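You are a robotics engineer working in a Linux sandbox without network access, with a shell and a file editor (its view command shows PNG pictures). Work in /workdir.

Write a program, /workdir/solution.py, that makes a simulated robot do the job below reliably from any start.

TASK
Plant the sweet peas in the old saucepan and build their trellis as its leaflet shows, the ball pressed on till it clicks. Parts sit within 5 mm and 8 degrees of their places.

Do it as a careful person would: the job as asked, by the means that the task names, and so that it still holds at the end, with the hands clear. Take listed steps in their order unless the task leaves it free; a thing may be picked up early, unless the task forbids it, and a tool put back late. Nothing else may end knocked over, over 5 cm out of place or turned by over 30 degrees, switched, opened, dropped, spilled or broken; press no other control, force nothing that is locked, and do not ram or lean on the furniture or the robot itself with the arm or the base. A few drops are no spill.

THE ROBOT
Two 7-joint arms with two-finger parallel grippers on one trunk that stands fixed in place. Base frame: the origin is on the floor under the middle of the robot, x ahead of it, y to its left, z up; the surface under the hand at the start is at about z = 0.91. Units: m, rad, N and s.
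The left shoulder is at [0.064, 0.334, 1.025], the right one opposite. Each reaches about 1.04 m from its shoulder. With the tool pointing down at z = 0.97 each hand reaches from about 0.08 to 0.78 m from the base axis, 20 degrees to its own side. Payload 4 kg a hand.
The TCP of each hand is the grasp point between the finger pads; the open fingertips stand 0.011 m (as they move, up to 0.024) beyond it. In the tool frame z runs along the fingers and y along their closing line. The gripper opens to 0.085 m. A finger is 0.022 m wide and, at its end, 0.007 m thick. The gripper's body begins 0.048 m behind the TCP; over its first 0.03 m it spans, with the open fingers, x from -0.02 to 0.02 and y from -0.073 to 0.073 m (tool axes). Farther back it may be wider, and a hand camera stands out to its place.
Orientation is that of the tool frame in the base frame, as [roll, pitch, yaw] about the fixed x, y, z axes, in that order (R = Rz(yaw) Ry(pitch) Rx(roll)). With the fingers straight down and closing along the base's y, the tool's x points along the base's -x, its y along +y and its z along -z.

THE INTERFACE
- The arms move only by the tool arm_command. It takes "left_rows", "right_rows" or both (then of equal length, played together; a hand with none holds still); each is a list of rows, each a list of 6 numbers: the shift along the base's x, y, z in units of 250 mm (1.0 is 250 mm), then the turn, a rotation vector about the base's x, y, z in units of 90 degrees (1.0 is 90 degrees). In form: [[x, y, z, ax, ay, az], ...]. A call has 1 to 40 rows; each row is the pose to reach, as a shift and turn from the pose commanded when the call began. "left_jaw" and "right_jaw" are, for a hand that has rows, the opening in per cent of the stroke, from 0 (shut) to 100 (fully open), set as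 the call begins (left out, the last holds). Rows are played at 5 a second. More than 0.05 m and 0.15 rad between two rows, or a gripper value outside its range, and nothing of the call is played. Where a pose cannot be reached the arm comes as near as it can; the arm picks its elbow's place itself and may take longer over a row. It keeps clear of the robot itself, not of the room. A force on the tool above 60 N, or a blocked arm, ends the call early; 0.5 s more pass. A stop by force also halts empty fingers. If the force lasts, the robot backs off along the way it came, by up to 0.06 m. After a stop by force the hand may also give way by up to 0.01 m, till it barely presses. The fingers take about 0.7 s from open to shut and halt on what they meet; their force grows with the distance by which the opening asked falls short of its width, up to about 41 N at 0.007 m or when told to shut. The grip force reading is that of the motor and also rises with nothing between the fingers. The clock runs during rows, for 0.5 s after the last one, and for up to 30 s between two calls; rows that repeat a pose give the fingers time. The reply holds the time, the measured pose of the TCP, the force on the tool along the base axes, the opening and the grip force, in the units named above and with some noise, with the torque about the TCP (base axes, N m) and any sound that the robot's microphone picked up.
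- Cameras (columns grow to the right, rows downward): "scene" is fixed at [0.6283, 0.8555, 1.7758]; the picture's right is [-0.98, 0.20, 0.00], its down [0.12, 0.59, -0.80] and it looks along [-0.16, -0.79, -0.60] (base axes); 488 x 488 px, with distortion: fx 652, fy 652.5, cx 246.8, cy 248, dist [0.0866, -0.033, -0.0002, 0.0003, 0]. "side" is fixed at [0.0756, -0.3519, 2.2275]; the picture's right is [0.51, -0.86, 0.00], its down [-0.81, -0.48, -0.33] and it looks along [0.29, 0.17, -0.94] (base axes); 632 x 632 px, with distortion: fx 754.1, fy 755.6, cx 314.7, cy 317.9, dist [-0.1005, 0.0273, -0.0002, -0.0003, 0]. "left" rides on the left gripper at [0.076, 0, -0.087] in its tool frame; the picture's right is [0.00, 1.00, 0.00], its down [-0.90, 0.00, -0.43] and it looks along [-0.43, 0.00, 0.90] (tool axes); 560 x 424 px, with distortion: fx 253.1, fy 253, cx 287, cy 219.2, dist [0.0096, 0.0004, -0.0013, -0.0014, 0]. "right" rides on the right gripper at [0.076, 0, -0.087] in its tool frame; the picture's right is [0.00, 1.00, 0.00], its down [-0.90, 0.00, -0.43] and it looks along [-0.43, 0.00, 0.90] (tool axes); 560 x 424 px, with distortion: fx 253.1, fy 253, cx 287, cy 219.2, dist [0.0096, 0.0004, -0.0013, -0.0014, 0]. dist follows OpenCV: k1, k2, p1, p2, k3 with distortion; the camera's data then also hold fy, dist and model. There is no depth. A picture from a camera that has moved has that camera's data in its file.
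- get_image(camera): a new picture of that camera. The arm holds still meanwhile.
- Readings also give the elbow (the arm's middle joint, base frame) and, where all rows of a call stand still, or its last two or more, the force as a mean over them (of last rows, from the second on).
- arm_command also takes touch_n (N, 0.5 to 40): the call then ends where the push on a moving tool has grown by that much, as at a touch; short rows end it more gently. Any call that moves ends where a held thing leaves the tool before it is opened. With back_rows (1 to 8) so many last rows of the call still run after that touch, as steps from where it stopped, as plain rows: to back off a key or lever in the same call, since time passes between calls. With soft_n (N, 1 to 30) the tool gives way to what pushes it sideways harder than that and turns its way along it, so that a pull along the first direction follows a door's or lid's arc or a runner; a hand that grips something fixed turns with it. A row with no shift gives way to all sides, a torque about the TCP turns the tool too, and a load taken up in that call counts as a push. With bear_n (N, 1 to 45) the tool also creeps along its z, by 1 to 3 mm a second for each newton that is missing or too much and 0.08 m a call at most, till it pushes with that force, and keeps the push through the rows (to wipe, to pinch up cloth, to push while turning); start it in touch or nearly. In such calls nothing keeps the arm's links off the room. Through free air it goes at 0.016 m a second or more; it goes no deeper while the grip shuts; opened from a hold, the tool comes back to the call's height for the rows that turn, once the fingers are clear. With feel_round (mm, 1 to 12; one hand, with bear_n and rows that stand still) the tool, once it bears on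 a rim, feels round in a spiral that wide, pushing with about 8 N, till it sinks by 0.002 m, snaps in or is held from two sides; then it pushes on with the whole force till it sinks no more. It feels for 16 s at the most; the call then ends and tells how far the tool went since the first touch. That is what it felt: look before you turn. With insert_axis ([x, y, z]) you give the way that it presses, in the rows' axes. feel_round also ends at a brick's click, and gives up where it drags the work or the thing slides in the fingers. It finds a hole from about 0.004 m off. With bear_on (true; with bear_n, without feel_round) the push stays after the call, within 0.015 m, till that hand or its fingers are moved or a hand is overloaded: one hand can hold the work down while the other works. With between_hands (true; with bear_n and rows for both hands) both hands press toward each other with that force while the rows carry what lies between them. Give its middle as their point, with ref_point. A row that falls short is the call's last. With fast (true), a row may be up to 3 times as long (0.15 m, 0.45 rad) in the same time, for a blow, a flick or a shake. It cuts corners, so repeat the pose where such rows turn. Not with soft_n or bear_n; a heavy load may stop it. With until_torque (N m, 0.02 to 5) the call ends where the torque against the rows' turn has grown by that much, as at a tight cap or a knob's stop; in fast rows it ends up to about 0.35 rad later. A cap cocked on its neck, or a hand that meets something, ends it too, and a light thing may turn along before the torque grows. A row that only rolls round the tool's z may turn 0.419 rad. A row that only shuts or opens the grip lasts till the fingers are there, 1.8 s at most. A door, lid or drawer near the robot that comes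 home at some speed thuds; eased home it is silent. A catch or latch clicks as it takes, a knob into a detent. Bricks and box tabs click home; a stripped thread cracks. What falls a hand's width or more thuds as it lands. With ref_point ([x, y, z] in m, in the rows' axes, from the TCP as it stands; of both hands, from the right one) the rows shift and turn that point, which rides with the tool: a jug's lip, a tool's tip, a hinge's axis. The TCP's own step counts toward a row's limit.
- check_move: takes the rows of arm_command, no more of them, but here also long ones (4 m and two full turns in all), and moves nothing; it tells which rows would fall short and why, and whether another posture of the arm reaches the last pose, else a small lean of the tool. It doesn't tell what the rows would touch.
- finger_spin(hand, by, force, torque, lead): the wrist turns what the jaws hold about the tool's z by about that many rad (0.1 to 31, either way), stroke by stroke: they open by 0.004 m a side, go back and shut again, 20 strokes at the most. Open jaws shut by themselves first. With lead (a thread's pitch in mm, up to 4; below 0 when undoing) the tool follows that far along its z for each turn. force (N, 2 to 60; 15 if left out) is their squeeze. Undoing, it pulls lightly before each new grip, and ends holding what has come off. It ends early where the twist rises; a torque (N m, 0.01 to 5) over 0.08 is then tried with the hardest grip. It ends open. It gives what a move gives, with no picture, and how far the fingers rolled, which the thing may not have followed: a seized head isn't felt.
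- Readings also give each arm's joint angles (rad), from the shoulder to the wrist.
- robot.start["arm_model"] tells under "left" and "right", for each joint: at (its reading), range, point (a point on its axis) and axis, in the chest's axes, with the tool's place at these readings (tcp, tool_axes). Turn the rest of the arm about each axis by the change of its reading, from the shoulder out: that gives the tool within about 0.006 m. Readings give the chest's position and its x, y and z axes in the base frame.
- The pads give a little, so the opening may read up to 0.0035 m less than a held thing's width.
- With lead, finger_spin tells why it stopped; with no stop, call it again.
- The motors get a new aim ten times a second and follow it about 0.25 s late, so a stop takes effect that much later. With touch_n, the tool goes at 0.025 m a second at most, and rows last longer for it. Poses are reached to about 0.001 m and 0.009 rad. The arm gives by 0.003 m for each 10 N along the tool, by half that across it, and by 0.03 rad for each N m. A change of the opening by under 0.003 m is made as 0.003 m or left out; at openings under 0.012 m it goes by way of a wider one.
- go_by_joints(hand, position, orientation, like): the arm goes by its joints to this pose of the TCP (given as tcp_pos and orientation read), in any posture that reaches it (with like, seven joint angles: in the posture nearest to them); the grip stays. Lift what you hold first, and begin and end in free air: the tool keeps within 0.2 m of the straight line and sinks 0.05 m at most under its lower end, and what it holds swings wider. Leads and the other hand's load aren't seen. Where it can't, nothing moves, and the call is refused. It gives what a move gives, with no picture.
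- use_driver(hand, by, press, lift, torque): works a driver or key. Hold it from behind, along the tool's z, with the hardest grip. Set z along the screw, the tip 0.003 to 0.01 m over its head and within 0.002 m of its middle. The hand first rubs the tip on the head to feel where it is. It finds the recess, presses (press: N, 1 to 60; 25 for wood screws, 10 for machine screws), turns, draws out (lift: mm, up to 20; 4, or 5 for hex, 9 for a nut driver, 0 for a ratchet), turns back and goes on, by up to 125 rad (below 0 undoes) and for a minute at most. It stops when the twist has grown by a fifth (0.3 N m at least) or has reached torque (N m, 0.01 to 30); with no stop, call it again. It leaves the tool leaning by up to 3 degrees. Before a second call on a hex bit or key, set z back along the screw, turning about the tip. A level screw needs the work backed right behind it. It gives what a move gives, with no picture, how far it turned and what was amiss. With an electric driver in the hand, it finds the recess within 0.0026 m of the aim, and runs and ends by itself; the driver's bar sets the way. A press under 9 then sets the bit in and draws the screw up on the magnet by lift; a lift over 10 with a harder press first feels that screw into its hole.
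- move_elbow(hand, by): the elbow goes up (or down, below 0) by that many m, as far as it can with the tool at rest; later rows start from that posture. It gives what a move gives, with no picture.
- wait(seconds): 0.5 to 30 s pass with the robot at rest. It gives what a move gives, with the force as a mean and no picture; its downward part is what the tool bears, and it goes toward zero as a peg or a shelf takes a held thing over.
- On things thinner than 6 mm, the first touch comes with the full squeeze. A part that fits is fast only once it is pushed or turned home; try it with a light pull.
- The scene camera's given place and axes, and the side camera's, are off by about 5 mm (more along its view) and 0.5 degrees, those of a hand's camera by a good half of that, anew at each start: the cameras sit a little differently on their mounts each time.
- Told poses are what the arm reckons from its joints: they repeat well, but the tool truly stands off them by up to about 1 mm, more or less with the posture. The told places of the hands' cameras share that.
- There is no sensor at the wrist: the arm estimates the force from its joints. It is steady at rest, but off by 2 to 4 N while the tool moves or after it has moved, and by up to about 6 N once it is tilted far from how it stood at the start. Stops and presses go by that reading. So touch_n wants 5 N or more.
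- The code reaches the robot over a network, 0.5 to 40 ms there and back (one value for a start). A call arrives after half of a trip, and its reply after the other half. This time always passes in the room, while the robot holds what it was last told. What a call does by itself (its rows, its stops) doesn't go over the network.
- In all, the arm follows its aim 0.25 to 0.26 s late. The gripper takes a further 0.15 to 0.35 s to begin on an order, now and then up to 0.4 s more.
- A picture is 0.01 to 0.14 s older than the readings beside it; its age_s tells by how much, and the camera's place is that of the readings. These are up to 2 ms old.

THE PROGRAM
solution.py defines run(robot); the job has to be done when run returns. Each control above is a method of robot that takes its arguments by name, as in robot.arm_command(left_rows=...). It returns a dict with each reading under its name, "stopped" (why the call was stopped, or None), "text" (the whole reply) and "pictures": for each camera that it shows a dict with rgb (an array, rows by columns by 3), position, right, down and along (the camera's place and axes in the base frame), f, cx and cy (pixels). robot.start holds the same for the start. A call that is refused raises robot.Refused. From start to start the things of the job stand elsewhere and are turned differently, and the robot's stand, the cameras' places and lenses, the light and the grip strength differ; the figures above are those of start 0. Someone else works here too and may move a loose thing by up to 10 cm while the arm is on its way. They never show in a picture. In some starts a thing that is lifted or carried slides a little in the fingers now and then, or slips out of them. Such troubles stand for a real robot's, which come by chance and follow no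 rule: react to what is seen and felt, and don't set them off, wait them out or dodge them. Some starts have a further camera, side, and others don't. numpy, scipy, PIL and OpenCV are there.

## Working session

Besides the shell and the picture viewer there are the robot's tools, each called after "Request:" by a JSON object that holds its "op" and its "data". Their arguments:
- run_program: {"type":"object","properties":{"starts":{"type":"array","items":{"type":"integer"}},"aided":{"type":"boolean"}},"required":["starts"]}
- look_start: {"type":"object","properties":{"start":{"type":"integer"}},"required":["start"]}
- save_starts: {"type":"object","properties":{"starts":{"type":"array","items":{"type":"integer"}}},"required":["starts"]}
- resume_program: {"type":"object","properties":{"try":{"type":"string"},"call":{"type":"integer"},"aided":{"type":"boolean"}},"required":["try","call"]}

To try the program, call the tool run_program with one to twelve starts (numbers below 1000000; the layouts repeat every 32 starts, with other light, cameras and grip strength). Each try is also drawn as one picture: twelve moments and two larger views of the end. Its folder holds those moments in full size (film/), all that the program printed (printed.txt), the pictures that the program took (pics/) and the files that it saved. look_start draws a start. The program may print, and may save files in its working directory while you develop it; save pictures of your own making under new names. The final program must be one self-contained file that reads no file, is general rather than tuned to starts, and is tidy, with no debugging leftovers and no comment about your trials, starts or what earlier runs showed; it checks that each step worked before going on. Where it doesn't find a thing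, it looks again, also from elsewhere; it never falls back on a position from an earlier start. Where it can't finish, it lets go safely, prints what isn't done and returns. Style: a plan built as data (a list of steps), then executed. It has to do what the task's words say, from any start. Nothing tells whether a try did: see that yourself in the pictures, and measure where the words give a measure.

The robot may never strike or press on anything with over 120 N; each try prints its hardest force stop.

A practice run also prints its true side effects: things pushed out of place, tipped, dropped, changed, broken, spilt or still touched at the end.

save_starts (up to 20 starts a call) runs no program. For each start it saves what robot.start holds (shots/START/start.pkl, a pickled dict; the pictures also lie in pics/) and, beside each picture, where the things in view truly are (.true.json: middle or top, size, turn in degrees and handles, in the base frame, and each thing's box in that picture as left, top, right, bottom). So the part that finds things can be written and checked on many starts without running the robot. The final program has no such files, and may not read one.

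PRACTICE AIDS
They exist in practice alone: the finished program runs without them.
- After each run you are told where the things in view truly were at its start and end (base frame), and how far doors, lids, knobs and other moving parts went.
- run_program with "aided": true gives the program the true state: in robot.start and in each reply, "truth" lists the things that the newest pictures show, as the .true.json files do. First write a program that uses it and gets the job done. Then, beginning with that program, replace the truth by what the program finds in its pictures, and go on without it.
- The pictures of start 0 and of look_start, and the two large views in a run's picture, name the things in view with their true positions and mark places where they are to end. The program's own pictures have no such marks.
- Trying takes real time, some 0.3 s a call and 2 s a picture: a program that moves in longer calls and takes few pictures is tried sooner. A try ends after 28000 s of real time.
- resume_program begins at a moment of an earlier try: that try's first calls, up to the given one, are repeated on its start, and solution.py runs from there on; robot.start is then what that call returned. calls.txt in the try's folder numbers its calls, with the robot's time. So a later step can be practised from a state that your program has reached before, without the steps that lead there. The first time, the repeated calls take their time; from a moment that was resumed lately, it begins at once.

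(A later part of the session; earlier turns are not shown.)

```bash
cd /workdir; cat tmp/extra.py; cat tmp/build.sh; sed -n 1,200p runs/037_start233/log.txt | cut -c1-220 | tail -90
```

```text
DROPPED = set()
_take = Gardener.take
def take(s, step):
    _take(s, step)
    if s.held.part.shape is LABEL and not DROPPED:
        DROPPED.add(1); hand = s.held.hand
        (_, entry, seated, away), _ = s.carry([s.planner.on_table(s.held.part, [turn(s.held.in_tool[1, :3], way * lean) for way in (1, -1)]) for lean in (30, 45, 60, 75, 90)])
        s.mover.line(hand, shifted(entry, 0.02 * Z)); print(f"  FORCED DROP {s.held.part.name}")
        s.mover.take_load(hand, NO_LOAD); s.mover.jaw(hand, s.held.width + 0.012); s.mover.call("wait", seconds=2.0)
        raise Slipped("forced")
Gardener.take = take
_mp = make_plan
def make_plan():
    a, b = _mp(); return a, b[:4]
#!/bin/bash
# build.sh            -> tmp/sol.py only
# build.sh dev [state.pkl] -> solution.py with the dev logger ; build.sh final -> clean solution.py
cd /workdir; cat src/[a-y]_*.py > tmp/sol.py
if [ "$1" = dev ]; then cat tmp/sol.py src/z_dev.py > solution.py
  if [ -n "$2" ]; then echo "RESUME = '$(base64 -w0 $2)'" >> solution.py; fi
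  if [ -f tmp/extra.py ]; then cat tmp/extra.py >> solution.py; fi
fi
if [ "$1" = final ]; then cp tmp/sol.py solution.py; fi
  fit 117_measure_46: SEEDLING [0.2 -0.5 -0.2|-0.2 -0.0 0.0] 6/9,51/87; SMALL_MARKS [-0.0 0.0 0.1|0.0 -0.0 -0.0] 59/66,173/199
  grip #117 moved 0.6 mytilt 0 seedling 2: err[0.3 -0.9 -1.0] true z[0.952, 1.034] tilt 1 yaw 30.0 (mine -92.8)
  #119 t178 r arm jaw=52 p[ 0.5667 -0.128   1.0143] F[-1.5 -1.9  0.3] w0.0441 g0  
  #120 t180 r arm touch=8 p[ 0.5663 -0.1281  1.0592] F[-0.7 -1.9  0.1] w0.0441 g0  
  fit 122_find_at_47: SEEDLING [-0.6 1.1 2.0|-0.5 -0.3 -0.0] 49/57,93/106
  fit 122_find_at_48: SEEDLING [-0.7 1.0 1.0|-0.6 -0.3 -0.0] 53/57,93/106
   True seedling 2: err[0.4 0.1 2.1] true z[0.95, 1.032] tilt 0 yaw 26.0 (mine -92.9)
== seedling 2 done at call 122 t 180 cpu 34
choose seedling 1 right aside False leeway 0 w 0.038 tilt 0 az 0 above 0 at [ 0.342  -0.0209  0.91  ]
  #123 t183 r arm jaw=61 p[ 0.5663 -0.1281  1.0588] F[-0.7 -1.8  0.1] w0.0519 g0  
  fit 129_confirm_49: SEEDLING [-0.0 -0.3 0.0|0.0 0.0 0.0] 97/107
  #131 t194 r arm touch=8 p[ 0.3427 -0.0207  0.9705] F[-1.3 -1.   0.8] w0.0519 g0  
  #132 t195 r arm jaw=35 p[ 0.3427 -0.0207  0.9706] F[-1.3 -1.   0.9] w0.0382 g26  
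  fit 134_glance_50: SEEDLING [0.9 -0.8 -0.1|0.3 0.3 -0.0] 60/89
  fit 136_glance_51: SEEDLING [0.6 -1.0 -0.1|0.1 0.1 0.0] 60/88
  #138 t201 l arm jaw=100 p[0.33   0.3002 1.1196] F[ 1.9 -0.7  0.2] w0.0850 g0  
  fit 142_best_of_52: SEEDLING [0.2 -0.5 0.4|0.4 0.2 -0.0] 9/22,56/91
  fit 142_best_of_53: SEEDLING [0.8 -2.0 2.5|0.6 0.3 -0.0] 10/23,55/88
  fit 142_best_of_54: SEEDLING [1.4 -2.9 4.8|1.0 0.5 0.0] 11/24,39/88
  fit 142_best_of_55: SEEDLING [2.0 -3.8 0.4|-0.7 -0.4 -0.0] 9/44,9/84
  fit 142_best_of_56: SEEDLING [2.1 -3.7 0.2|-0.8 -0.5 -0.0] 8/59,7/87
  mates [0.4 0.1 -0.2|0.0 0.0 0.0]
  fit 142_measure_57: SEEDLING [-0.1 0.2 -0.3|0.3 0.2 0.0] 10/22,60/90; SMALL_MARKS [0.0 0.0 -0.1|0.0 0.0 0.0] 48/55,83/111
  grip #142 moved 1.4 mytilt 1 seedling 1: err[0.5 -0.6 0.2] true z[1.045, 1.128] tilt 0 yaw -126.0 (mine -108.0)
  fit 145_best_of_58: SEEDLING [0.2 -0.6 -0.7|0.0 0.0 0.0] 15/21,62/89
  fit 145_best_of_59: SEEDLING [0.7 -1.6 2.7|0.8 0.4 -0.0] 13/21,63/90
  fit 145_best_of_60: SEEDLING [1.1 -2.4 5.6|1.1 0.5 -0.0] 13/22,51/88
  fit 145_best_of_61: SEEDLING [1.8 -3.3 0.8|-0.6 -0.3 0.0] 12/22,10/83
  fit 145_best_of_62: SEEDLING [2.0 -3.3 0.1|-0.8 -0.5 -0.0] 10/25,7/88
  mates [0.3 -0.1 -0.2|0.0 -0.0 0.0]
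  fit 145_measure_63: SEEDLING [0.2 -0.3 -0.6|0.1 0.1 0.0] 15/23,61/90; SMALL_MARKS [0.1 -0.0 -0.1|0.0 -0.0 0.0] 49/54,65/101
  grip #145 moved 1.8 mytilt 0 seedling 1: err[0.9 -1.5 -0.8] true z[0.994, 1.077] tilt 1 yaw -126.0 (mine -108.0)
  #147 t211 r arm touch=6 p[ 0.5087 -0.0896  1.0396] F[-0.9 -2.3  1.2] w0.0382 g26  
  #148 t213 r arm touch=6 p[ 0.5085 -0.0906  1.0134] F[-1.8 -0.3  2.9] w0.0382 g25  
  mates [-0.2 0.0 0.2|-0.0 0.0 -0.1]
  fit 150_measure_64: SEEDLING [-0.2 0.4 -0.7|-0.0 0.0 -0.0] 9/14,59/90; SMALL_MARKS [-0.1 -0.0 0.1|-0.0 0.0 -0.0] 26/33,66/87
  grip #150 moved 0.8 mytilt 0 seedling 1: err[0.2 -1.2 -1.2] true z[0.952, 1.035] tilt 1 yaw -126.0 (mine -108.0)
  #152 t215 r arm jaw=53 p[ 0.5088 -0.0904  1.0147] F[-2.4  0.   1.6] w0.0456 g0  
  #153 t218 r arm touch=8 p[ 0.5083 -0.0904  1.0599] F[-0.6 -0.3  1. ] w0.0456 g0  
  fit 155_find_at_65: SEEDLING [-0.3 -0.1 1.9|0.1 -0.2 -0.0] 45/46,98/106
  fit 155_find_at_66: SEEDLING [-0.5 0.2 0.8|-0.1 -0.3 -0.0] 44/47,95/106
   True seedling 1: err[-0.0 0.2 1.9] true z[0.95, 1.032] tilt 0 yaw -127.0 (mine -108.0)
== seedling 1 done at call 155 t 218 cpu 39
choose label right aside False leeway 0 w 0.016 tilt 56 az -10 above 0 at [ 0.5881 -0.4209  0.9151]
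  #156 t220 r arm jaw=35 p[ 0.5083 -0.0905  1.0598] F[-0.6  0.   1.1] w0.0296 g0  
  fit 169_confirm_67: ? [-0.2 0.2 0.1|0.1 -0.1 0.3] 500/602
  #171 t245 r arm touch=8 p[ 0.5703 -0.4206  1.0104] F[-0.8  0.2  1.3] w0.0296 g0  
  #172 t246 r arm jaw=0 p[ 0.5702 -0.4206  1.0104] F[-1.   0.   1.5] w0.0164 g29  
  #177 t258 r go_  p[ 0.5743 -0.4258  1.2078] F[1.1 1.4 1.2] w0.0000 g23 stopped (right hand): the held thing left the tool  heard: thud
The label has slipped out of the fingers.
  #178 t258 r arm  p[ 0.5742 -0.426   1.2074] F[0.9 1.3 1.3] w0.0000 g23   heard: thud
  #179 t260 r arm jaw=28 p[ 0.5742 -0.426   1.2074] F[0.9 1.4 1.3] w0.0226 g0  
  #180 t261 r arm touch=8 p[ 0.5742 -0.426   1.2074] F[0.9 1.3 1.3] w0.0226 g0  
  fit 196_confirm_68: LABEL [-0.2 -0.1 -0.0|-0.0 0.0 -0.1] 0/0,30/72,29/55
   False label: err[-333.0 -176.4 -0.2] true z[0.91, 0.915] tilt 90 yaw -36.0 (mine -261.5)
== label done at call 196 t 279 cpu 45
  fit 203_confirm_69: LABEL [0.1 -0.0 -0.0|-0.0 0.1 -0.0] 34/61,4/43
Step 'stand the label in its slot': no grip fits the label.
  fit 214_confirm_70: LABEL [-0.0 -0.2 -0.0|-0.0 0.0 -0.0] 0/0,0/0,61/67
Step 'stand the label in its slot': no grip fits the label.
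choose label left aside False leeway 0 w 0.016 tilt 75 az 0 above 0 at [ 0.3    -0.112   0.9122]
  #215 t321 l arm jaw=35 p[0.296  0.0411 1.2226] F[1.7 2.2 1.2] w0.0300 g0  
  fit 218_confirm_71: LABEL [-0.4 -1.4 -0.0|-0.4 -0.0 -0.0] 157/174
  #220 t330 l arm touch=8 p[ 0.2996 -0.0295  0.9355] F[2.1 2.6 1.6] w0.0300 g0  
  #221 t331 l arm jaw=0 p[ 0.2997 -0.0292  0.9359] F[1.  2.5 0.9] w0.0000 g22  
  #222 t332 l arm jaw=35 p[ 0.2996 -0.0292  0.9358] F[1.4 2.5 0.8] w0.0300 g0  
Step 'stand the label in its slot': the fingers did not close on the label.
choose label left aside False leeway 0 w 0.016 tilt 75 az 0 above 0 at [ 0.2996 -0.1134  0.9122]
  #224 t335 l arm jaw=35 p[ 0.2994 -0.0182  0.9804] F[2.  1.1 0.1] w0.0300 g0  
  fit 226_confirm_72: LABEL [-0.1 -0.2 -0.0|-0.2 -0.0 -0.0] 154/174
  #228 t339 l arm touch=8 p[ 0.2989 -0.0291  0.9363] F[0.2 1.6 1.8] w0.0300 g0  
  #229 t340 l arm jaw=0 p[ 0.2989 -0.0291  0.9362] F[0.2 1.6 1.8] w0.0000 g23  
  #230 t341 l arm jaw=35 p[ 0.2989 -0.0291  0.9362] F[0.  1.6 2. ] w0.0300 g0  
Step 'stand the label in its slot': the fingers did not close on the label.
choose label left aside False leeway 0 w 0.016 tilt 75 az 0 above 0 at [ 0.2994 -0.1136  0.9122]
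  #232 t344 l arm jaw=35 p[ 0.2994 -0.0179  0.9798] F[1.  0.7 0.3] w0.0300 g0  
  fit 234_confirm_73: LABEL [0.1 0.1 -0.0|-0.2 0.0 0.0] 154/174
  #236 t348 l arm touch=8 p[ 0.2988 -0.0291  0.9359] F[0.8 1.  1.4] w0.0300 g0  
  #237 t349 l arm jaw=0 p[ 0.2991 -0.0294  0.9359] F[0.5 1.1 1. ] w0.0000 g23  
  #238 t351 l arm jaw=35 p[ 0.2991 -0.0294  0.9359] F[0.2 0.5 1.2] w0.0300 g0  
Step 'stand the label in its slot': the fingers did not close on the label.
choose label left aside False leeway 0 w 0.016 tilt 75 az 0 above 0 at [ 0.2996 -0.1135  0.9122]
  #240 t353 l arm jaw=35 p[ 0.2998 -0.0175  0.9794] F[ 0.1  1.  -0.1] w0.0300 g0  
  fit 242_confirm_74: LABEL [-0.1 0.3 -0.0|-0.1 -0.0 -0.1] 156/174
  #244 t358 l arm touch=8 p[ 0.2993 -0.0287  0.9356] F[-1.   4.2  2.6] w0.0300 g0  
  #245 t359 l arm jaw=0 p[ 0.2992 -0.0289  0.9359] F[1.  5.  3.8] w0.0000 g24  
  #246 t360 l arm jaw=35 p[ 0.2991 -0.029   0.9356] F[0.6 4.  2.5] w0.0300 g0  
Step 'stand the label in its slot': the fingers did not close on the label.
Giving up: step 'stand the label in its slot' keeps failing.
Not done: stand the label in its slot.
```

```bash
cd /workdir; cat src/f_mover.py
```

```text
# ---------------------------------------------------------------- moving

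STROKE = 0.085
CAMERA = np.array([0.076, 0, -0.087])
LEVERS = np.array([0.7, 0.8, 0.55, 0.6, 0.3, 0.33, 0.12])    # how far each joint swings the hand, per rad
MARGIN = 0.01                                                # kept to spare on free paths
HAND_BULK = np.array([(0, 0, z, 0.046, 0.008) for z in (-0.12, -0.17, -0.22, -0.27)]
                     + [(0, y, z, r, 0.008) for z, r in ((-0.065, 0.04), (-0.012, 0.034)) for y in (-0.036, 0.036)]
                     + [(0.072, 0, -0.1, 0.034, 0.008), (0.055, 0, -0.155, 0.052, 0.008)])
NO_LOAD = np.zeros((0, 5))


def other(hand):
    return HANDS[hand == "left"]


def travel(a, b):
    return np.linalg.norm((a - b) * (LEVERS + 0.2), axis=-1)


def load_spheres(shape, in_tool):
    points = place(in_tool, shape.sparse)
    return np.c_[points, np.full((len(points), 2), (0.004, 0.006))]


def along(tools, spacing):
    """Tool poses on the straight ways between these, no farther apart than the spacing."""
    result = [tools[0]]
    for a, b in zip(tools, tools[1:]):
        count = int(np.linalg.norm(difference(a, b) * (1, 1, 1, 0.2, 0.2, 0.2)) / spacing) + 1
        result += [between(a, b, (k + 1) / count) for k in range(count)]
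    return np.array(result)


class Pathfinder:
    """Grows two trees of free ways in joint space till they meet, then straightens the path."""

    def __init__(self, arm, allowed, random):
        self.arm, self.allowed, self.random = arm, allowed, random

    @staticmethod
    def steps(a, b):
        return np.linspace(a, b, int(np.abs(b - a) @ LEVERS / 0.025) + 2)[1:]

    def free(self, a, b):
        postures = self.steps(a, b)
        return all(self.allowed(postures[k::4]).all() for k in (1, 3, 0, 2) if k < len(postures))

    def extend(self, tree, aim, branch=None):
        """Grow a branch (the nearest, if none is given) toward an aim; returns it, or None if it is stuck."""
        branch = branch or tree[travel(np.array([b[-1] for b in tree]), aim).argmin()]
        postures = self.steps(branch[-1], aim)
        for first in range(0, len(postures), 6):
            good = self.allowed(postures[first:first + 6])
            if not good.all():
                postures = postures[:int(0.75 * (first + good.argmin()))]
                break
        if len(postures):
            tree.append(branch + [postures[-1]])
            return tree[-1]
        return None

    def sprout(self, end):
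        """A tree that begins with the straight ways out of a tight spot."""
        tree, tool = [[end]], self.arm.forward(end[None])[0][0]
        for way in (Z, -tool[:3, 2], Z - tool[:3, 2], Z - X, Z + Y - X):
            branch = [end]
            for distance in (0.03, 0.07, 0.12, 0.18, 0.25):
                (aim,), (reached,) = self.arm.follow(branch[-1][None], shifted(tool, distance * unit(way)))
                branch = reached and self.arm.slack(aim) > 0.04 and self.extend(tree, aim, branch)
                if not branch or (branch[-1] != aim).any():
                    break
        return tree

    def between(self, start, goal):
        if self.free(start, goal):
            return [start, goal]
        trees = [self.sprout(start), self.sprout(goal)]
        for attempt in range(500):
            tree, facing = trees[attempt % 2], trees[1 - attempt % 2]
            near = tree[self.random.integers(len(tree))][-1]
            near = near + self.random.random() ** 2 * (facing[0][0] - near)
            aim = near + self.random.normal(0, self.random.uniform(0.05, 0.3 + attempt / 500), 7) * (1 - LEVERS / 2)
            branch = self.extend(tree, np.clip(aim, self.arm.low + 0.06, self.arm.high - 0.06))
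            answer = branch and self.extend(facing, branch[-1])
            if answer and (answer[-1] == branch[-1]).all():
                path = branch + answer[-2::-1]
                return self.straighten(path[::-1] if attempt % 2 else path)
        return None

    def straighten(self, path):
        for _ in range(3):
            short = [0]
            while short[-1] < len(path) - 1:
                short.append(next(k for k in range(len(path) - 1, short[-1], -1)
                                  if k == short[-1] + 1 or self.free(path[short[-1]], path[k])))
            path = [path[k] for k in short]
            for k in range(1, len(path) - 1):
                legs = travel(np.array(path[k - 1:k + 1]), np.array(path[k:k + 2]))
                straight = path[k - 1] + legs[0] / legs.sum() * (path[k + 1] - path[k - 1])
                for share in [0.5, 0.25] + [0.7 * joint for joint in np.eye(7)]:
                    nearer = path[k] + share * (straight - path[k])
                    worthwhile = travel(nearer, path[k]) > 0.04
                    if worthwhile and self.free(path[k - 1], nearer) and self.free(nearer, path[k + 1]):
                        path[k] = nearer
        return path


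class Mover:
    """The robot's readings, cameras and moves."""

    def __init__(self, robot, room):
        self.robot, self.room, self.readings = robot, room, robot.start
        self.arms = {hand: Arm(robot.start, hand) for hand in HANDS}
        self.mounts = {hand: np.eye(4) for hand in HANDS}
        self.loads = {hand: NO_LOAD for hand in HANDS}
        self.least_widths = {hand: 0.0 for hand in HANDS}
        self.snapped = False
        self.random = np.random.default_rng(0)

    def tool(self, hand):
        rotation = Rotation.from_euler("xyz", self.readings[hand + "_orientation"]).as_matrix()
        return pose(self.readings[hand + "_tcp_pos"], rotation)

    def posture(self, hand):
        return np.array(self.readings[hand + "_joint angles"])

    def width(self, hand):
        return float(np.clip(self.readings[hand + "_width"], 0, STROKE))

    def body(self, hand):
        return self.arms[hand].spheres(self.posture(hand)[None], hand_spheres(self.width(hand)))[0]

    def bulk(self, hand, postures=None):
        """The arm as a few large spheres, now or in each of these postures."""
        postures = self.posture(hand)[None] if postures is None else postures
        return self.arms[hand].spheres(postures, np.vstack([HAND_BULK, self.loads[hand][::6] + (0, 0, 0, 0.01, 0)]))

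    def view(self, hand):
        picture = self.robot.get_image(camera=hand)["pictures"][hand]
        return View(picture, hand, self.mounts[hand], np.vstack([self.body(h) for h in HANDS]))

    def take_load(self, hand, spheres):
        self.loads[hand] = spheres
        self.least_widths[hand] = self.width(hand) - 0.006 if len(spheres) else 0.0

    def call(self, control, **arguments):
        """Use a control of the robot; returns why it was stopped, if it was."""
        try:
            self.readings = getattr(self.robot, control)(**arguments)
        except self.robot.Refused as refusal:
            raise NoRoom(f"the robot refused a move: {refusal}") from refusal
        self.snapped |= bool(re.search("heard:.*(snap|click)", self.readings["text"]))
        for hand in HANDS:
            if len(self.loads[hand]) and ("left the tool" in (self.readings["stopped"] or "")
                                          or self.width(hand) < self.least_widths[hand]):
                self.take_load(hand, NO_LOAD)
                raise Slipped(f"the part slipped out of the {hand} hand")
        return self.readings["stopped"]

    def jaw(self, hand, width):
        opening = float(np.clip(100 * width / STROKE, 0, 100))
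        return self.call("arm_command", **{hand + "_rows": [[0.0] * 6], hand + "_jaw": opening})

    def line(self, hand, goal, speed=0.1, **options):
        """Move straight; returns why the move was stopped, if it was."""
        step = difference(self.tool(hand), goal)
        count = int(min(max(np.linalg.norm(step[:3]) / (0.2 * speed), np.linalg.norm(step[3:]) / 0.1), 39)) + 1
        rows = np.outer(np.arange(1, count + 1) / count, step / np.repeat([0.25, np.pi / 2], 3))
        return self.call("arm_command", **{hand + "_rows": rows.tolist()}, **options)

    def feel(self, hand, goal, speed, force=6):
        """Go to a pose unless something bears against it, through a passing rub; returns the way that is left."""
        left = np.inf
        for _ in range(6):
            touched = self.line(hand, goal, speed, touch_n=force)
            left, before = np.linalg.norm(difference(self.tool(hand), goal)[:3]), left
            if not touched:
                return 0.0
            if left < 0.002 or left > before - 0.001:
                break
        return left

    def rise(self, hand, height):
        """Go straight up toward a height, as far as the arm and the room allow."""
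        arm, start, posture = self.arms[hand], self.tool(hand), self.posture(hand)[None]
        at_tool = np.vstack([hand_spheres(self.width(hand)), self.loads[hand]])
        others, goal = np.vstack([self.bulk(other(hand))[0], MAST]), start

        def spare(q):
            return min(self.room.gap(arm.spheres(q, at_tool))[0], apart(self.bulk(hand, q), others)[0])

        least = min(spare(posture), 0) - 0.002
        while goal[2, 3] < height:
            posture, (reached,) = arm.follow(posture, shifted(goal, 0.01 * Z))
            if not reached or arm.slack(posture) < 0.03 or spare(posture) < least:
                break
            goal = shifted(goal, 0.01 * Z)
        if goal is not start:
            self.line(hand, goal)

    def routes(self, hand, tools, margin=0.0):
        """Arm postures along straight moves through these tool poses: (postures, room to spare)."""
        arm = self.arms[hand]
        tools = along(tools, 0.04)
        route = arm.postures(tools[0])[:, None]
        if apart(carry(tools, HAND_BULK), arm.column[:4]).min() < margin:
            route = route[:0]
        for tool in tools[1:]:
            if len(route):
                q, reached = arm.follow(route[:, -1], tool)
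                route = np.concatenate([route, q[:, None]], 1)[reached & (arm.slack(q) > 0.05)]
        if not len(route):
            return route, np.zeros(0)
        links = arm.link_spheres(arm.forward(route.reshape(-1, 7))[1])
        fixed = np.vstack([MAST, self.arms[other(hand)].column])
        spare = np.minimum(self.room.gap(links), apart(links, fixed)).reshape(route.shape[:2]).min(1)
        ease = np.minimum(0.15 * arm.slack(route), 0.1 * np.abs(route[..., 5])).min(1)    # a straight wrist is unsteady
        return route[spare > margin], np.minimum(spare, ease)[spare > margin]

    def path(self, hand, goal):
        """Postures from here to a goal, with free and straight ways between them in joint space."""
        arm, load = self.arms[hand], self.loads[hand]
        at_tool = np.vstack([hand_spheres(self.width(hand)), load])
        others = np.vstack([self.bulk(other(hand))[0], MAST])

        def spare(postures):
            """Room to the things and the robot; the hand stays off the table, and a load low over it."""
            spheres, bulk = arm.spheres(postures, at_tool), self.bulk(hand, postures)
            robot = np.minimum(apart(bulk, others), apart(bulk[:, len(arm.LINKS):], arm.column[:4]))
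            lowest = (spheres[..., 2] - spheres[..., 3])[:, len(arm.LINKS):].min(1)
            x, _, z = spheres[:, -len(load):, :3].mean(1).T
            return np.c_[self.room.gap(spheres), robot, lowest - TABLE - 0.07,
                         np.minimum(x - front, TABLE + 0.52 - z) if len(load) else np.ones(len(x))]

        def allowed(postures):
            """Near an end that is itself tight, less room is asked for."""
            gained = widening * np.abs(postures[:, None] - ends) @ LEVERS
            return (spare(postures) > np.minimum((at_ends + gained[..., None]).min(1), MARGIN)).all(1)

        ends = np.array([self.posture(hand), goal])
        for widening, inset in ((0.06, 0.06), (0.02, 0.02), (0.008, -0.06)):
            front = self.room.back - TABLE_DEPTH + inset
            at_ends = spare(ends) - (0.002, 0.002, 0.01, 0.02)
            path = Pathfinder(arm, allowed, self.random).between(*ends)
            if path:
                return path
        return None

    def swing(self, hand, start, goal):
        """Go by the joints, in nearly straight pieces: round a long bend the robot would choose a way of its own."""
        postures, largest = np.linspace(start, goal, 5), np.abs(goal - start).max()
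        if largest < 0.003:
            return
        tools = self.arms[hand].forward(postures)[0]
        straight = carry(between(tools[0], tools[-1], 0.5)[None], HAND_BULK)
        bend = np.linalg.norm(carry(tools[2:3], HAND_BULK) - straight, axis=2).max()
        if bend < 0.008 + max(self.room.gap(self.bulk(hand, postures)).min(), 0) / 2 and largest < 0.8:
            with warnings.catch_warnings():
                warnings.filterwarnings("ignore", "Gimbal lock")
                orientation = Rotation.from_matrix(tools[-1, :3, :3]).as_euler("xyz").tolist()
            try:
                stopped = self.call("go_by_joints", hand=hand, position=tools[-1, :3, 3].tolist(),
                                    orientation=orientation, like=goal.tolist())
            except NoRoom:
                stopped = largest < 0.15 and self.line(hand, tools[-1])
            if stopped:
                raise Trouble(f"the {hand} arm was {stopped}")
            if largest < 0.15 or np.abs(difference(self.tool(hand), tools[-1])).max() < 0.03:
                return
        self.swing(hand, start, (start + goal) / 2)
        self.swing(hand, (start + goal) / 2, goal)

    def go(self, hand, route, may_ask=True, lookout=lambda: None):
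        """Go to the first posture of a route, with a lookout before each leg; the other arm makes way for all of it."""
        sweep = np.vstack(self.bulk(hand, route))
        if apart(self.bulk(other(hand)), sweep) < MARGIN and may_ask:
            self.make_way(other(hand), sweep)
        path = self.path(hand, route[0])
        if path is None and may_ask:
            self.make_way(other(hand), np.vstack(self.bulk(hand, np.linspace(self.posture(hand), route[0], 6))))
            path = self.path(hand, route[0])
        if path is None:
            raise NoRoom(f"no free way for the {hand} arm")
        for start, goal in zip(path, path[1:]):
            lookout()
            self.swing(hand, start, goal)

    def take_up(self, hand, options, sweep=NO_LOAD, may_ask=False):
        """Go to one of these (cost, tool pose), the cheapest with the way there counted in."""
        at_tool = np.vstack([hand_spheres(self.width(hand)), self.loads[hand]])
        others = np.vstack([MAST, sweep] + ([] if may_ask else [self.bulk(other(hand))[0]]))
        found, count = [], 0
        for cost, tool in options:
            if apart(carry(tool[None], HAND_BULK), others) > MARGIN \
                    and self.room.gap(carry(tool[None], at_tool)) > 1.5 * MARGIN:
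                routes, spare = self.routes(hand, [tool], MARGIN)
                if len(routes):
                    clear = apart(self.bulk(hand, routes[:, 0]), others)
                    costs = cost + travel(routes[:, 0], self.posture(hand)) - 20 * np.minimum(spare, clear)
                    if clear.max() > 1.5 * MARGIN:
                        best = np.where(clear > 1.5 * MARGIN, costs, np.inf).argmin()
                        found.append((costs[best], routes[best]))
                        count += 1
            if count == 40:
                break
        for _, route in sorted(found, key=lambda option: option[0])[:3]:
            try:
                return self.go(hand, route, may_ask)
            except NoRoom:
                continue
        raise NoRoom(f"no free place for the {hand} hand")

    def make_way(self, hand, sweep):
        side, here = SIDES[hand], self.tool(hand)
        tools = [shifted(pointing(azimuth, tilt, above), (x, side * y, z)) for x, y, z, azimuth, tilt, above
                 in product((0.24, 0.33), (0.2, 0.3, 0.4), np.arange(1.12, 1.7, 0.12), (-40, 0, 40), (15, 60), (0, 1))]
        tools += [shifted(here, (-x, side * y, z)) for x, y, z in product((0, 0.06, 0.12), repeat=3)]
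        options = [(np.linalg.norm(difference(here, tool) * (2, 2, 2, 0.5, 0.5, 0.5)), tool) for tool in tools]
        options.sort(key=lambda option: option[0])
        try:
            self.take_up(hand, options, sweep + (0, 0, 0, 0.03, 0))
        except NoRoom:
            self.take_up(hand, options, sweep)

    def rise_clear(self, hand):
        """Lift a hand above all that may stand on the table, with a free choice of the arm's posture."""
        tool = self.tool(hand)
        rises = [(x, SIDES[hand] * y, max(self.room.floor + 0.05 - tool[2, 3], 0))
                 for x, y in product((0, -0.03, 0.03), repeat=2)]
        self.take_up(hand, [(20 * np.hypot(*rise[:2]), shifted(tool @ turn(Y, -tilt), rise))
                            for rise, tilt in product(rises, (20, 35))], may_ask=True)

    def park(self, hand):
        """Take a hand well clear of everything."""
        things = [np.c_[place(t.frame, t.shape.sparse[::10]), np.full((len(t.shape.sparse[::10]), 2), (0.05, 0))]
                  for t in self.room.things if t.frame is not None]
        if things and apart(self.bulk(hand), np.vstack(things)) < 0:
            self.make_way(hand, np.vstack(things))

    def watch(self, hand, points, distance, dislike, ignore=()):
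        """A list with a view of these points, by the other hand if this one is full; empty if it can't get there."""
        hand = other(hand) if len(self.loads[hand]) else hand
        try:
            self.aim_camera(hand, points, distance, dislike, ignore=ignore, may_ask=not len(self.loads[other(hand)]))
        except Slipped:
            raise
        except Trouble as trouble:
            print(f"One look is left out: {trouble}.")
            return []
        return [self.view(hand)]

    def aim_camera(self, hand, points, distance, dislike, sweep=NO_LOAD, ignore=(), may_ask=False):
        """Turn a camera on these points from a direction that is little disliked and that nothing blocks."""
        points = np.reshape(points, (-1, 3))
        middle = (points.min(0) + points.max(0)) / 2
        blocking = self.bulk(other(hand))[0, :0 if may_ask else None] if sweep is NO_LOAD else self.body(other(hand))
        here = self.tool(hand)
        options = []
        for azimuth, elevation, farther in product(range(0, 360, 15), (10, 25, 40, 55, 70), (1, 1.3, 1.7)):
            toward = polar(np.cos(np.radians(elevation)), azimuth, np.sin(np.radians(elevation)))
            eye = middle + farther * distance * toward
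            if np.linalg.norm(eye - self.arms[hand].shoulder) > 0.9 or dislike(azimuth, elevation) > 10:
                continue
            hidden = 1 - self.room.in_sight(eye, points, np.vstack([blocking, MAST]), ignore).mean()
            for roll in range(0, 360, 90):
                tool = pointing(azimuth + 180, 90 - elevation, False) @ turn(Z, roll) @ turn(Y, 10)
                tool = shifted(tool, eye - place(tool, CAMERA))
                cost = dislike(azimuth, elevation) + 8 * hidden + 3 * (farther - 1)
                options.append((cost + 0.3 * np.linalg.norm(difference(here, tool)[3:]), tool))
        self.take_up(hand, sorted(options, key=lambda option: option[0]), sweep, may_ask)
```

```bash
cd /workdir; cat src/i_job.py
```

```text
# ---------------------------------------------------------------- the job

OPEN = 0.014              # how much wider than a part the fingers open
BACK = pose((0, 0, -0.045))
NUDGES = [polar(0.0012, a) for a in (0, 180, 90, 270)]
LABEL_TWISTS = np.diff([0, 0, 5, -5, 10, -10, 0])     # degrees from one try to the next
TRIES, SAME_TROUBLES = 12, 4
# in the order in which they are tried: the leeway, and whether the part is put aside and taken anew
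RESORTS = [(0, False), (0.002, False), (0, True), (0.004, False), (0.004, True)]


@dataclass
class Held:
    part: Thing
    hand: str
    in_tool: np.ndarray
    width: float
    slot: np.ndarray       # where it stood in the rack, if it did
    awkward: bool          # whether it has to be put aside and taken anew
    mishaps: int = 0
    doubts: set = field(default_factory=set)    # what has been given a second look on its way


class Planner:
    """Chooses hands, grips and ways. A way is its cost and a list of tool poses."""

    def __init__(self, mover, room):
        self.mover, self.room = mover, room
        self.pan, self.rack = room.things[:2]

    def hand_gap(self, tools, at_tool, ignore=()):
        return self.room.gap(carry(along(tools, 0.012), at_tool), ignore).min()

    def exits(self, part, lift):
        """Lists of shifts that free a resting part: straight up or, from under something, to a side first."""
        points = place(part.frame, part.shape.cloud[::2])
        spheres = np.c_[points, np.full((len(points), 2), (0.003, self.room.leeway))]

        def free(shifts):
            frames = along([pose(shift) for shift in [0.004 * Z] + shifts], 0.004)[1:]
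            return self.room.gap(carry(frames, spheres), [part]).min() > 0

        if part.slot is not None or part.frame[2, 3] > TABLE + 0.035 or free([lift * Z]):
            return [[lift * Z]]
        sides = [polar(distance, a, 0.004) for distance, a in product((0.015, 0.04, 0.07), range(0, 360, 30))]
        return [[side, side + lift * Z] for side in sides if free([side, side + lift * Z])][:5] or [[lift * Z]]

    def ways_to_take(self, part, grip, exits):
        """Before the part, at it, and on till it is lifted."""
        opened, shut = hand_spheres(grip.width + OPEN), hand_spheres(grip.width)
        for same in part.alike():
            hold = part.frame @ same @ grip.tool
            if hold[2, 2] > 0.05 or self.room.gap(carry(hold[None], opened)) < 0:
                continue
            for shifts, before in product(exits, (hold @ BACK, shifted(hold, 0.07 * Z))):
                tools = [before, hold] + [shifted(hold, shift) for shift in shifts]
                spare = min(self.hand_gap(tools[:1], opened) - 0.002, self.hand_gap(tools[:2], opened),
                            self.hand_gap(tools[1:], shut, [part]))
                if spare > 0:
                    yield 150 * max(0.006 - spare, 0), tools
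                    break

    def ways_to_put(self, part, in_tool, width, target):
        """High over the target, at its entry, seated, and let go."""
        opened, shut = hand_spheres(width + OPEN / 2), hand_spheres(width)
        for frame in target.entries:
            entry = frame @ inverse(in_tool)
            high, seated = shifted(entry, target.hover * Z), shifted(entry, -target.depth * Z)
            if seated[2, 2] > 0.65 or self.room.gap(carry(seated[None], opened), [part]) < 0:
                continue
            spare = min(self.hand_gap([high], shut, [part]) - 0.002, self.hand_gap([high, seated], shut, [part]))
            stood, part.frame = part.frame, seated @ in_tool
            touching = min(self.hand_gap([seated], opened) - 0.0005, 0)
            for away in (seated @ BACK, shifted(seated, 0.07 * Z)):
                leaving = min(self.hand_gap([away], opened) - 0.002, self.hand_gap([seated, away], opened) - touching)
                if leaving > 0:
                    break
            part.frame = stood
            if min(spare, leaving) > 0:
                yield 150 * max(0.006 - min(spare, leaving), 0), [high, entry, seated, away]

    def with_routes(self, hand, ways):
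        """(cost, tool poses, postures) for each posture in which an arm can go these ways."""
        options = []
        for cost, tools in ways:
            across = max(-SIDES[hand] * place(tools[1], -0.2 * Z)[1], 0)
            options += [(cost + 5 * across + 40 * max(0.03 - room, 0), tools, route)
                        for route, room in zip(*self.mover.routes(hand, tools))]
        return options

    def choose(self, part, target, lift, leeway):
        """The best hand, grip and way of taking a part such that it can be put at a target, or None."""
        self.room.leeway, best = leeway, (np.inf,)
        exits = self.exits(part, lift)
        for grip in sorted(part.grips, key=lambda grip: grip.cost):
            if grip.cost + 0.8 > best[0]:
                break
            takes = list(self.ways_to_take(part, grip, exits))
            puts = list(self.ways_to_put(part, inverse(grip.tool), grip.width, target)) if takes else []
            for hand in HANDS if puts else ():
                first = self.with_routes(hand, takes)
                second = self.with_routes(hand, puts) if first else []
                ends = np.array([route[0] for _, _, route in second])
                for cost, tools, route in first if second else ():
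                    total = grip.cost + cost + 0.25 * travel(route[0], self.mover.posture(hand)) \
                        + np.min([option[0] for option in second] + 0.5 * travel(ends, route[-1])) \
                        + 1.5 * part.failures.count(hand)
                    best = min(best, (total, hand, grip, tools, route), key=lambda option: option[0])
        return best[1:] or None

    def way_to_put(self, held, targets):
        """The best tool poses and postures for putting the held part at the first target that it can reach."""
        leeways = [leeway for leeway in LEEWAYS if leeway >= self.room.leeway]
        for target, self.room.leeway in product(targets, leeways):
            options = self.with_routes(held.hand, self.ways_to_put(held.part, held.in_tool, held.width, target))
            if options:
                here = self.mover.posture(held.hand)
                return min(options, key=lambda option: option[0] + 0.5 * travel(option[2][0], here))[1:]
        held.awkward = True
        raise NoRoom(f"the {held.part.name} cannot be put there as it is held")

    def in_pan(self, step, part):
        """The step's seat as a target."""
        entry, low = step.entry_pose(self.pan), step.mates[0] is self.pan
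        return Target([entry @ same for same in part.alike()], step.entry - max(step.drop, 0), 0.06 if low else 0.035)

    def on_table(self, part, leans=(np.eye(4),)):
        """The most open spot of the table as a target; the part may arrive with a lean that it loses when let go."""
        room = self.room
        spots = np.array(list(product(np.arange(max(0.28, room.back - 0.33), room.back - 0.13, 0.01),
                                      np.arange(room.wall + 0.14, room.wall + 0.66, 0.01))))
        others = np.vstack([place(t.frame, t.shape.sparse) for t in room.things
                            if t is not part and t.frame is not None])
        spot = spots[cKDTree(others[:, :2]).query(spots)[0].argmax()]
        rest, entries = part.rests[-1 if part.shape in (CANE, LABEL) else 0], []
        for yaw, same, lean in product(range(0, 360, 20), part.alike(30) if rest[2, 2] < 0.9 else [np.eye(4)], leans):
            frame = turn(Z, yaw) @ rest @ same @ lean
            foot = np.r_[place(frame, part.shape.middle)[:2], place(frame, part.shape.cloud)[:, 2].min()]
            entries.append(shifted(frame, (*spot, TABLE) - foot))
        return Target(entries, 0.0, 0.06)

    def asides(self, held):
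        """Targets where the held part can wait, the best first."""
        part, closing = held.part, held.in_tool[1, :3]
        targets = [self.on_table(part, [turn(closing, way * lean) for way in ((1, -1) if lean else (1,))])
                   for lean in (0, 15, 30, 45, 60, 90)]
        if held.slot is not None:
            entry = self.rack.frame @ held.slot @ pose(SLOT_DEPTH * Z)
            targets.insert(0, Target([entry @ same for same in part.alike()], SLOT_DEPTH, 0.02))
        return targets


class Gardener:
    """Carries out the steps."""

    def __init__(self, robot):
        self.room = Room()
        self.room.things, self.steps = make_plan()
        self.pan = self.room.things[0]
        self.mover = Mover(robot, self.room)
        self.eyes = Eyes(self.mover, self.room)
        self.planner = Planner(self.mover, self.room)
        self.held = None

    def choose(self, step):
        """The part for a step and how to take it; also whether it has to be put aside and taken anew."""
        planner = self.planner
        parts = sorted((part for part in step.parts if not part.placed),
                       key=lambda part: np.linalg.norm((part.frame - self.pan.frame)[:2, 3]))
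        for (leeway, aside), part in product(RESORTS, parts):
            target = planner.on_table(part) if aside else planner.in_pan(step, part)
            to_entry = (step.entry_pose(self.pan) - part.frame)[:3, 3]
            stuck = np.linalg.norm(to_entry[:2]) < 0.015
            lift = max(0.065 if part.shape is CANE else 0.05, stuck * (to_entry[2] + 0.01))
            choice = planner.choose(part, target, lift, leeway)
            if choice:
                return (part, aside, *choice)
        self.eyes.find_again(parts[0], [], fallen=True)
        raise Trouble(f"no grip fits the {parts[0].name}")

    def take(self, step):
        """Pick up a part for this step."""
        mover = self.mover
        for _ in range(5):
            part, aside, hand, grip, tools, route = self.choose(step)
            part.failures.append(hand)
            mover.jaw(hand, grip.width + OPEN)
            mover.go(hand, route)
            part.failures.pop()
            expected, views = part.frame, [mover.view(hand)]
            if not self.eyes.confirm(part, views, 0.0015):
                print(f"The {part.name} is not where it was; looking for it.")
                self.eyes.find_again(part, views + [mover.view(other(hand))])
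                continue
            change = difference(tools[1], part.frame @ inverse(expected) @ tools[1])
            if np.linalg.norm(change[:3]) < 0.005:
                break
        else:
            raise Trouble(f"the {part.name} does not stay where it is seen")
        before, hold, *way_out = (shifted(tool, change[:3]) for tool in tools)
        mover.line(hand, before)
        if mover.feel(hand, hold, 0.025, 8) > 0.002:
            mover.line(hand, before)
            raise Trouble(f"the fingers met something on their way to the {part.name}")
        mover.jaw(hand, grip.width - 0.008 if part.shape is SEEDLING else 0)
        if abs(mover.width(hand) - grip.width) > 0.004:
            mover.jaw(hand, grip.width + OPEN)
            mover.line(hand, before)
            raise Trouble(f"the fingers did not close on the {part.name}")
        self.held = Held(part, hand, inverse(hold) @ part.frame, mover.width(hand), part.slot, aside)
        mover.take_load(hand, load_spheres(part.shape, self.held.in_tool))
        part.frame = part.slot = None
        for tool in way_out:
            mover.line(hand, tool, speed=0.04)

    def observe(self, points, elevation, route):
        """Bring the other hand's camera to where it sees these points across the view of the holding hand's camera."""
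        hand = self.held.hand
        own = heading(place(self.mover.tool(hand), CAMERA) - np.reshape(points, (-1, 3)).mean(0))

        def dislike(azimuth, above):
            return abs(above - elevation) / 20 + 3 * np.cos(np.radians(azimuth - own)) ** 2

        self.mover.jaw(other(hand), STROKE)
        try:
            self.mover.aim_camera(other(hand), points, 0.24, dislike, np.vstack(self.mover.bulk(hand, route)))
        except NoRoom:
            print("The second camera finds no good place; going on with what it sees.")

    def pads(self):
        return self.mover.tool(self.held.hand) @ pose((fingertip(self.held.width) - 0.006) * Z)

    def measure(self, mates=(), half_hidden=False):
        """Find the held part and its mates in new pictures; returns its pose in the tool and if they were seen."""
        held, views = self.held, [self.mover.view(hand) for hand in HANDS]
        tool = self.mover.tool(held.hand)
        self.eyes.heed(views, *mates)
        part = in_fingers(held.part.shape, tool @ held.in_tool, self.pads())
        for view in views if part.shape is LABEL else ():
            view.free *= view.uncovered(np.array([[*place(part.frame, 0.1 * Z), 0.018]]))    # its top is in shadow
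        if not half_hidden:
            part = self.eyes.find_in_fingers(part.shape, self.pads(), part.frame, views)
        leaning = 0.002 if self.pan in mates else 0.015
        guesses = [Guess(mate.looks, mate.frame, (0.002, 0.002, 0.0005, leaning, leaning, 0.02)) for mate in mates]
        fit(guesses, views)
        fit([part] + guesses, views, FINE)
        seen = [(mate, guess) for mate, guess in zip(mates, guesses) if guess.quality > 0.25]
        missed = any(guess.quality < 0.15 and max(guess.count) > 40 for guess in guesses)
        for mate, guess in seen:
            mate.frame = guess.frame
        return inverse(tool) @ part.frame if part.quality > 0.25 else held.in_tool, bool(seen) and not missed

    def check_grip(self, mates=()):
        """Measure, and plan anew if the part has slid in the fingers or its mates are not where they were."""
        (in_tool, seen), held = self.measure(mates), self.held
        tool, points = self.mover.tool(held.hand), held.part.shape.sparse
        moves = place(tool @ in_tool, points) - place(tool @ held.in_tool, points)
        held.in_tool, self.mover.loads[held.hand] = in_tool, load_spheres(held.part.shape, in_tool)
        if np.linalg.norm(moves, axis=1).max() > 0.008:
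            self.mover.rise(held.hand, self.mover.tool(held.hand)[2, 3] - moves[:, 2].min())
            raise Moved(f"the {held.part.name} has slid in the fingers")
        if mates and not seen and "pan" not in held.doubts:
            held.doubts.add("pan")
            self.eyes.check_pan(other(held.hand))
            raise Moved("the saucepan needed another look")

    def glance(self):
        """On the way, see with the holding hand's camera if the part is in place; if in doubt, fetch the other."""
        held, shape = self.held, self.held.part.shape
        if "grip" in held.doubts or "white" in shape.inner:
            return
        guess = in_fingers(shape, self.mover.tool(held.hand) @ held.in_tool, self.pads())
        fit([guess], [self.mover.view(held.hand)])
        if guess.quality < 0.35:
            held.doubts.add("grip")
            self.observe(place(guess.frame, shape.middle), 20, self.mover.posture(held.hand)[None])
            self.check_grip()
            raise Moved(f"the {held.part.name} needed another look")

    def carry(self, targets):
        """Bring the held part over a target, with an eye on the grip; returns the way down and the arm's route."""
        tools, route = self.planner.way_to_put(self.held, targets)
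        self.mover.go(self.held.hand, route, lookout=self.glance)
        return tools, route

    def aim(self, step, height):
        """The tool's pose that brings the held part, with the least turn, to this height above its entry."""
        held = self.held
        entry, now = step.entry_pose(self.pan), self.mover.tool(held.hand) @ held.in_tool
        same = max(held.part.alike(1), key=lambda same: np.trace(now[:3, :3].T @ (entry @ same)[:3, :3]))
        return shifted(entry @ same @ inverse(held.in_tool), height * Z)

    def line_up(self, step):
        """Hold the part just above its entry, and correct that till the cameras agree."""
        for _ in range(4):
            self.mover.line(self.held.hand, self.aim(step, 0.01), speed=0.05)
            self.check_grip(step.mates)
            if np.linalg.norm(difference(self.mover.tool(self.held.hand), self.aim(step, 0.01))[:2]) < 0.0012:
                break

    def insert(self, step):
        """Lower the part onto its seat; where it catches, look again and try a little turned or to the side."""
        mover, hand = self.mover, self.held.hand
        mover.snapped = False
        twists = LABEL_TWISTS if self.held.part.shape is LABEL else (0, 0)
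        for degrees, nudge in [(degrees, np.zeros(3)) for degrees in twists] + [(0, nudge) for nudge in NUDGES]:
            self.held.in_tool = self.held.in_tool @ turn(Z, degrees)
            self.line_up(step)
            above, inside, seated = (shifted(self.aim(step, height), nudge)
                                     for height in (0.004, -0.007, step.drop - step.entry))
            mover.line(hand, above, speed=0.02)
            if mover.feel(hand, inside, 0.006) < 0.003:
                if step.snaps:
                    self.press(seated)
                else:
                    mover.feel(hand, seated, 0.02)
            if step.snaps and mover.snapped:
                return
            in_tool, _ = self.measure(step.mates, half_hidden=step.mates[0] is self.pan)
            if not step.snaps and self.is_seated(step, self.held.part, mover.tool(hand) @ in_tool):
                self.held.in_tool = in_tool
                return
            height = (mover.tool(hand) - self.aim(step, -step.entry))[2, 3]
            mover.line(hand, shifted(mover.tool(hand), (step.entry + 0.004 - height) * Z), speed=0.02)
        raise Trouble(f"the {self.held.part.name} does not go into its place")

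    def is_seated(self, step, part, frame):
        seat = shifted(step.entry_pose(self.pan), -step.entry * Z)
        misses = [difference(seat @ same, frame) for same in part.alike(2)]
        miss = min(misses, key=lambda miss: np.linalg.norm(miss[3:]))
        blur = 0.004 * (part.shape is SEEDLING)       # leaves tell a place only roughly
        return np.linalg.norm(miss[:3]) < 0.005 + blur and np.linalg.norm(miss[3:]) < np.radians(8)

    def press(self, seated):
        """Press the held part on, harder each time till it snaps, and ease off again."""
        mover, hand = self.mover, self.held.hand
        for force in (18, 24, 30):
            goal = shifted(seated, -0.0009 * force * Z)
            if not mover.snapped and not mover.line(hand, goal, speed=0.008, touch_n=force):
                mover.line(hand, shifted(mover.tool(hand), (mover.tool(hand) - goal)[:3, 3]), speed=0.02)

    def let_go(self, away):
        """Open the fingers and draw them back by this much."""
        mover, held = self.mover, self.held
        mover.line(held.hand, shifted(mover.tool(held.hand), 0.001 * Z), speed=0.005)
        held.part.frame, self.held = mover.tool(held.hand) @ held.in_tool, None
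        mover.take_load(held.hand, NO_LOAD)
        mover.jaw(held.hand, held.width + OPEN / 2)
        goal = shifted(mover.tool(held.hand), away)
        if mover.feel(held.hand, goal, 0.025, 8) > 0.01:
            mover.jaw(held.hand, held.width + 2 * OPEN)
            mover.feel(held.hand, goal, 0.025, 8)

    def put(self, step):
        """Bring the held part to its seat and leave it there."""
        (_, _, seated, away), route = self.carry([self.planner.in_pan(step, self.held.part)])
        meetings = [polar(CIRCLE, a) for a in CANE_ANGLES] if len(step.mates) == 3 else [0 * Z]
        points = place(step.entry_pose(self.pan), meetings)
        self.observe(np.vstack([points, points + 0.015 * Z]), step.watch_from, route)
        self.check_grip(step.mates)
        self.insert(step)
        self.let_go((away - seated)[:3, 3])

    def put_aside(self):
        """Set the held part down, so that it can be taken anew."""
        mover, held = self.mover, self.held
        (_, entry, seated, away), _ = self.carry(self.planner.asides(held))
        mover.line(held.hand, shifted(entry, 0.015 * Z), speed=0.05)
        if mover.feel(held.hand, shifted(seated, -0.002 * Z), 0.015) > 0.015:
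            mover.line(held.hand, shifted(entry, 0.03 * Z), speed=0.05)
            held.slot = None
            raise Trouble(f"the {held.part.name} met something as it was put aside")
        self.let_go((away - seated)[:3, 3])

    def put_down(self):
        """Lower the held part onto whatever is under it, and let go."""
        hand = self.held.hand
        if len(self.mover.loads[hand]):
            lowest = place(self.mover.tool(hand) @ self.held.in_tool, self.held.part.shape.cloud)[:, 2].min()
            self.mover.feel(hand, shifted(self.mover.tool(hand), (TABLE - lowest) * Z), 0.025)
        self.let_go(0.05 * Z)

    def check(self, step, part, hand):
        """See where a part that has left a hand has come to rest; tells whether that is its seat."""
        seat = shifted(step.entry_pose(self.pan), -step.entry * Z)
        if np.linalg.norm((part.frame - seat)[:2, 3]) < 0.02:
            same = max(part.alike(1), key=lambda same: np.trace(part.frame[:3, :3].T @ (seat @ same)[:3, :3]))
            if self.eyes.find_at(part, [seat @ same, part.frame]):
                part.placed = self.is_seated(step, part, part.frame)
                if part.placed and part.shape is SEEDLING:
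                    self.pan.looks = SMALL_MARKS
                return part.placed
        self.eyes.find_again(part, [self.mover.view(hand)], fallen=True)
        return False

    def attempt(self, step):
        """Take a part, unless one is held, and put it in its seat or aside; tells whether the step is done."""
        self.eyes.find_missing(self.held and self.held.part)
        try:
            if not self.held:
                self.take(step)
            held = self.held
            if held.awkward:
                self.put_aside()
            else:
                self.put(step)
        except Slipped:
            held = self.held
            print(f"The {held.part.name} has slipped out of the fingers.")
            self.let_go(np.zeros(3))
        return self.check(step, held.part, held.hand)

    def carry_out(self, step):
        """Do one step, and set right what goes wrong on the way."""
        troubles = []
        for _ in range(TRIES):
            try:
                if self.attempt(step):
                    return
            except Moved as news:
                print(f"Step '{step.name}': {news}.")
            except Trouble as trouble:
                print(f"Step '{step.name}': {trouble}.")
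                troubles.append(str(trouble))
                if troubles.count(str(trouble)) == SAME_TROUBLES:
                    break
                if self.held:
                    self.held.mishaps += 1
                    self.held.awkward |= self.held.mishaps > 1 and self.held.part.shape is not LABEL
        raise Trouble(f"step '{step.name}' keeps failing")

    def clear_away(self):
        """Set down what is still held, and take both hands away from the work."""
        setting_down = [self.put_aside, self.put_aside, self.put_down]
        for action in setting_down + [partial(self.mover.park, hand) for hand in HANDS]:
            try:
                if self.held or action not in setting_down:
                    action()
            except Trouble as trouble:
                print(f"While clearing away: {trouble}.")

    def work(self):
        left = list(self.steps)
        try:
            self.eyes.survey()
            while left:
                self.carry_out(left[0])
                left.pop(0)
        except Trouble as trouble:
            print(f"Giving up: {trouble}.")
        self.clear_away()
        print("Not done: " + "; ".join(step.name for step in left) + "." if left else "All steps are done.")


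def run(robot):
    Gardener(robot).work()
```

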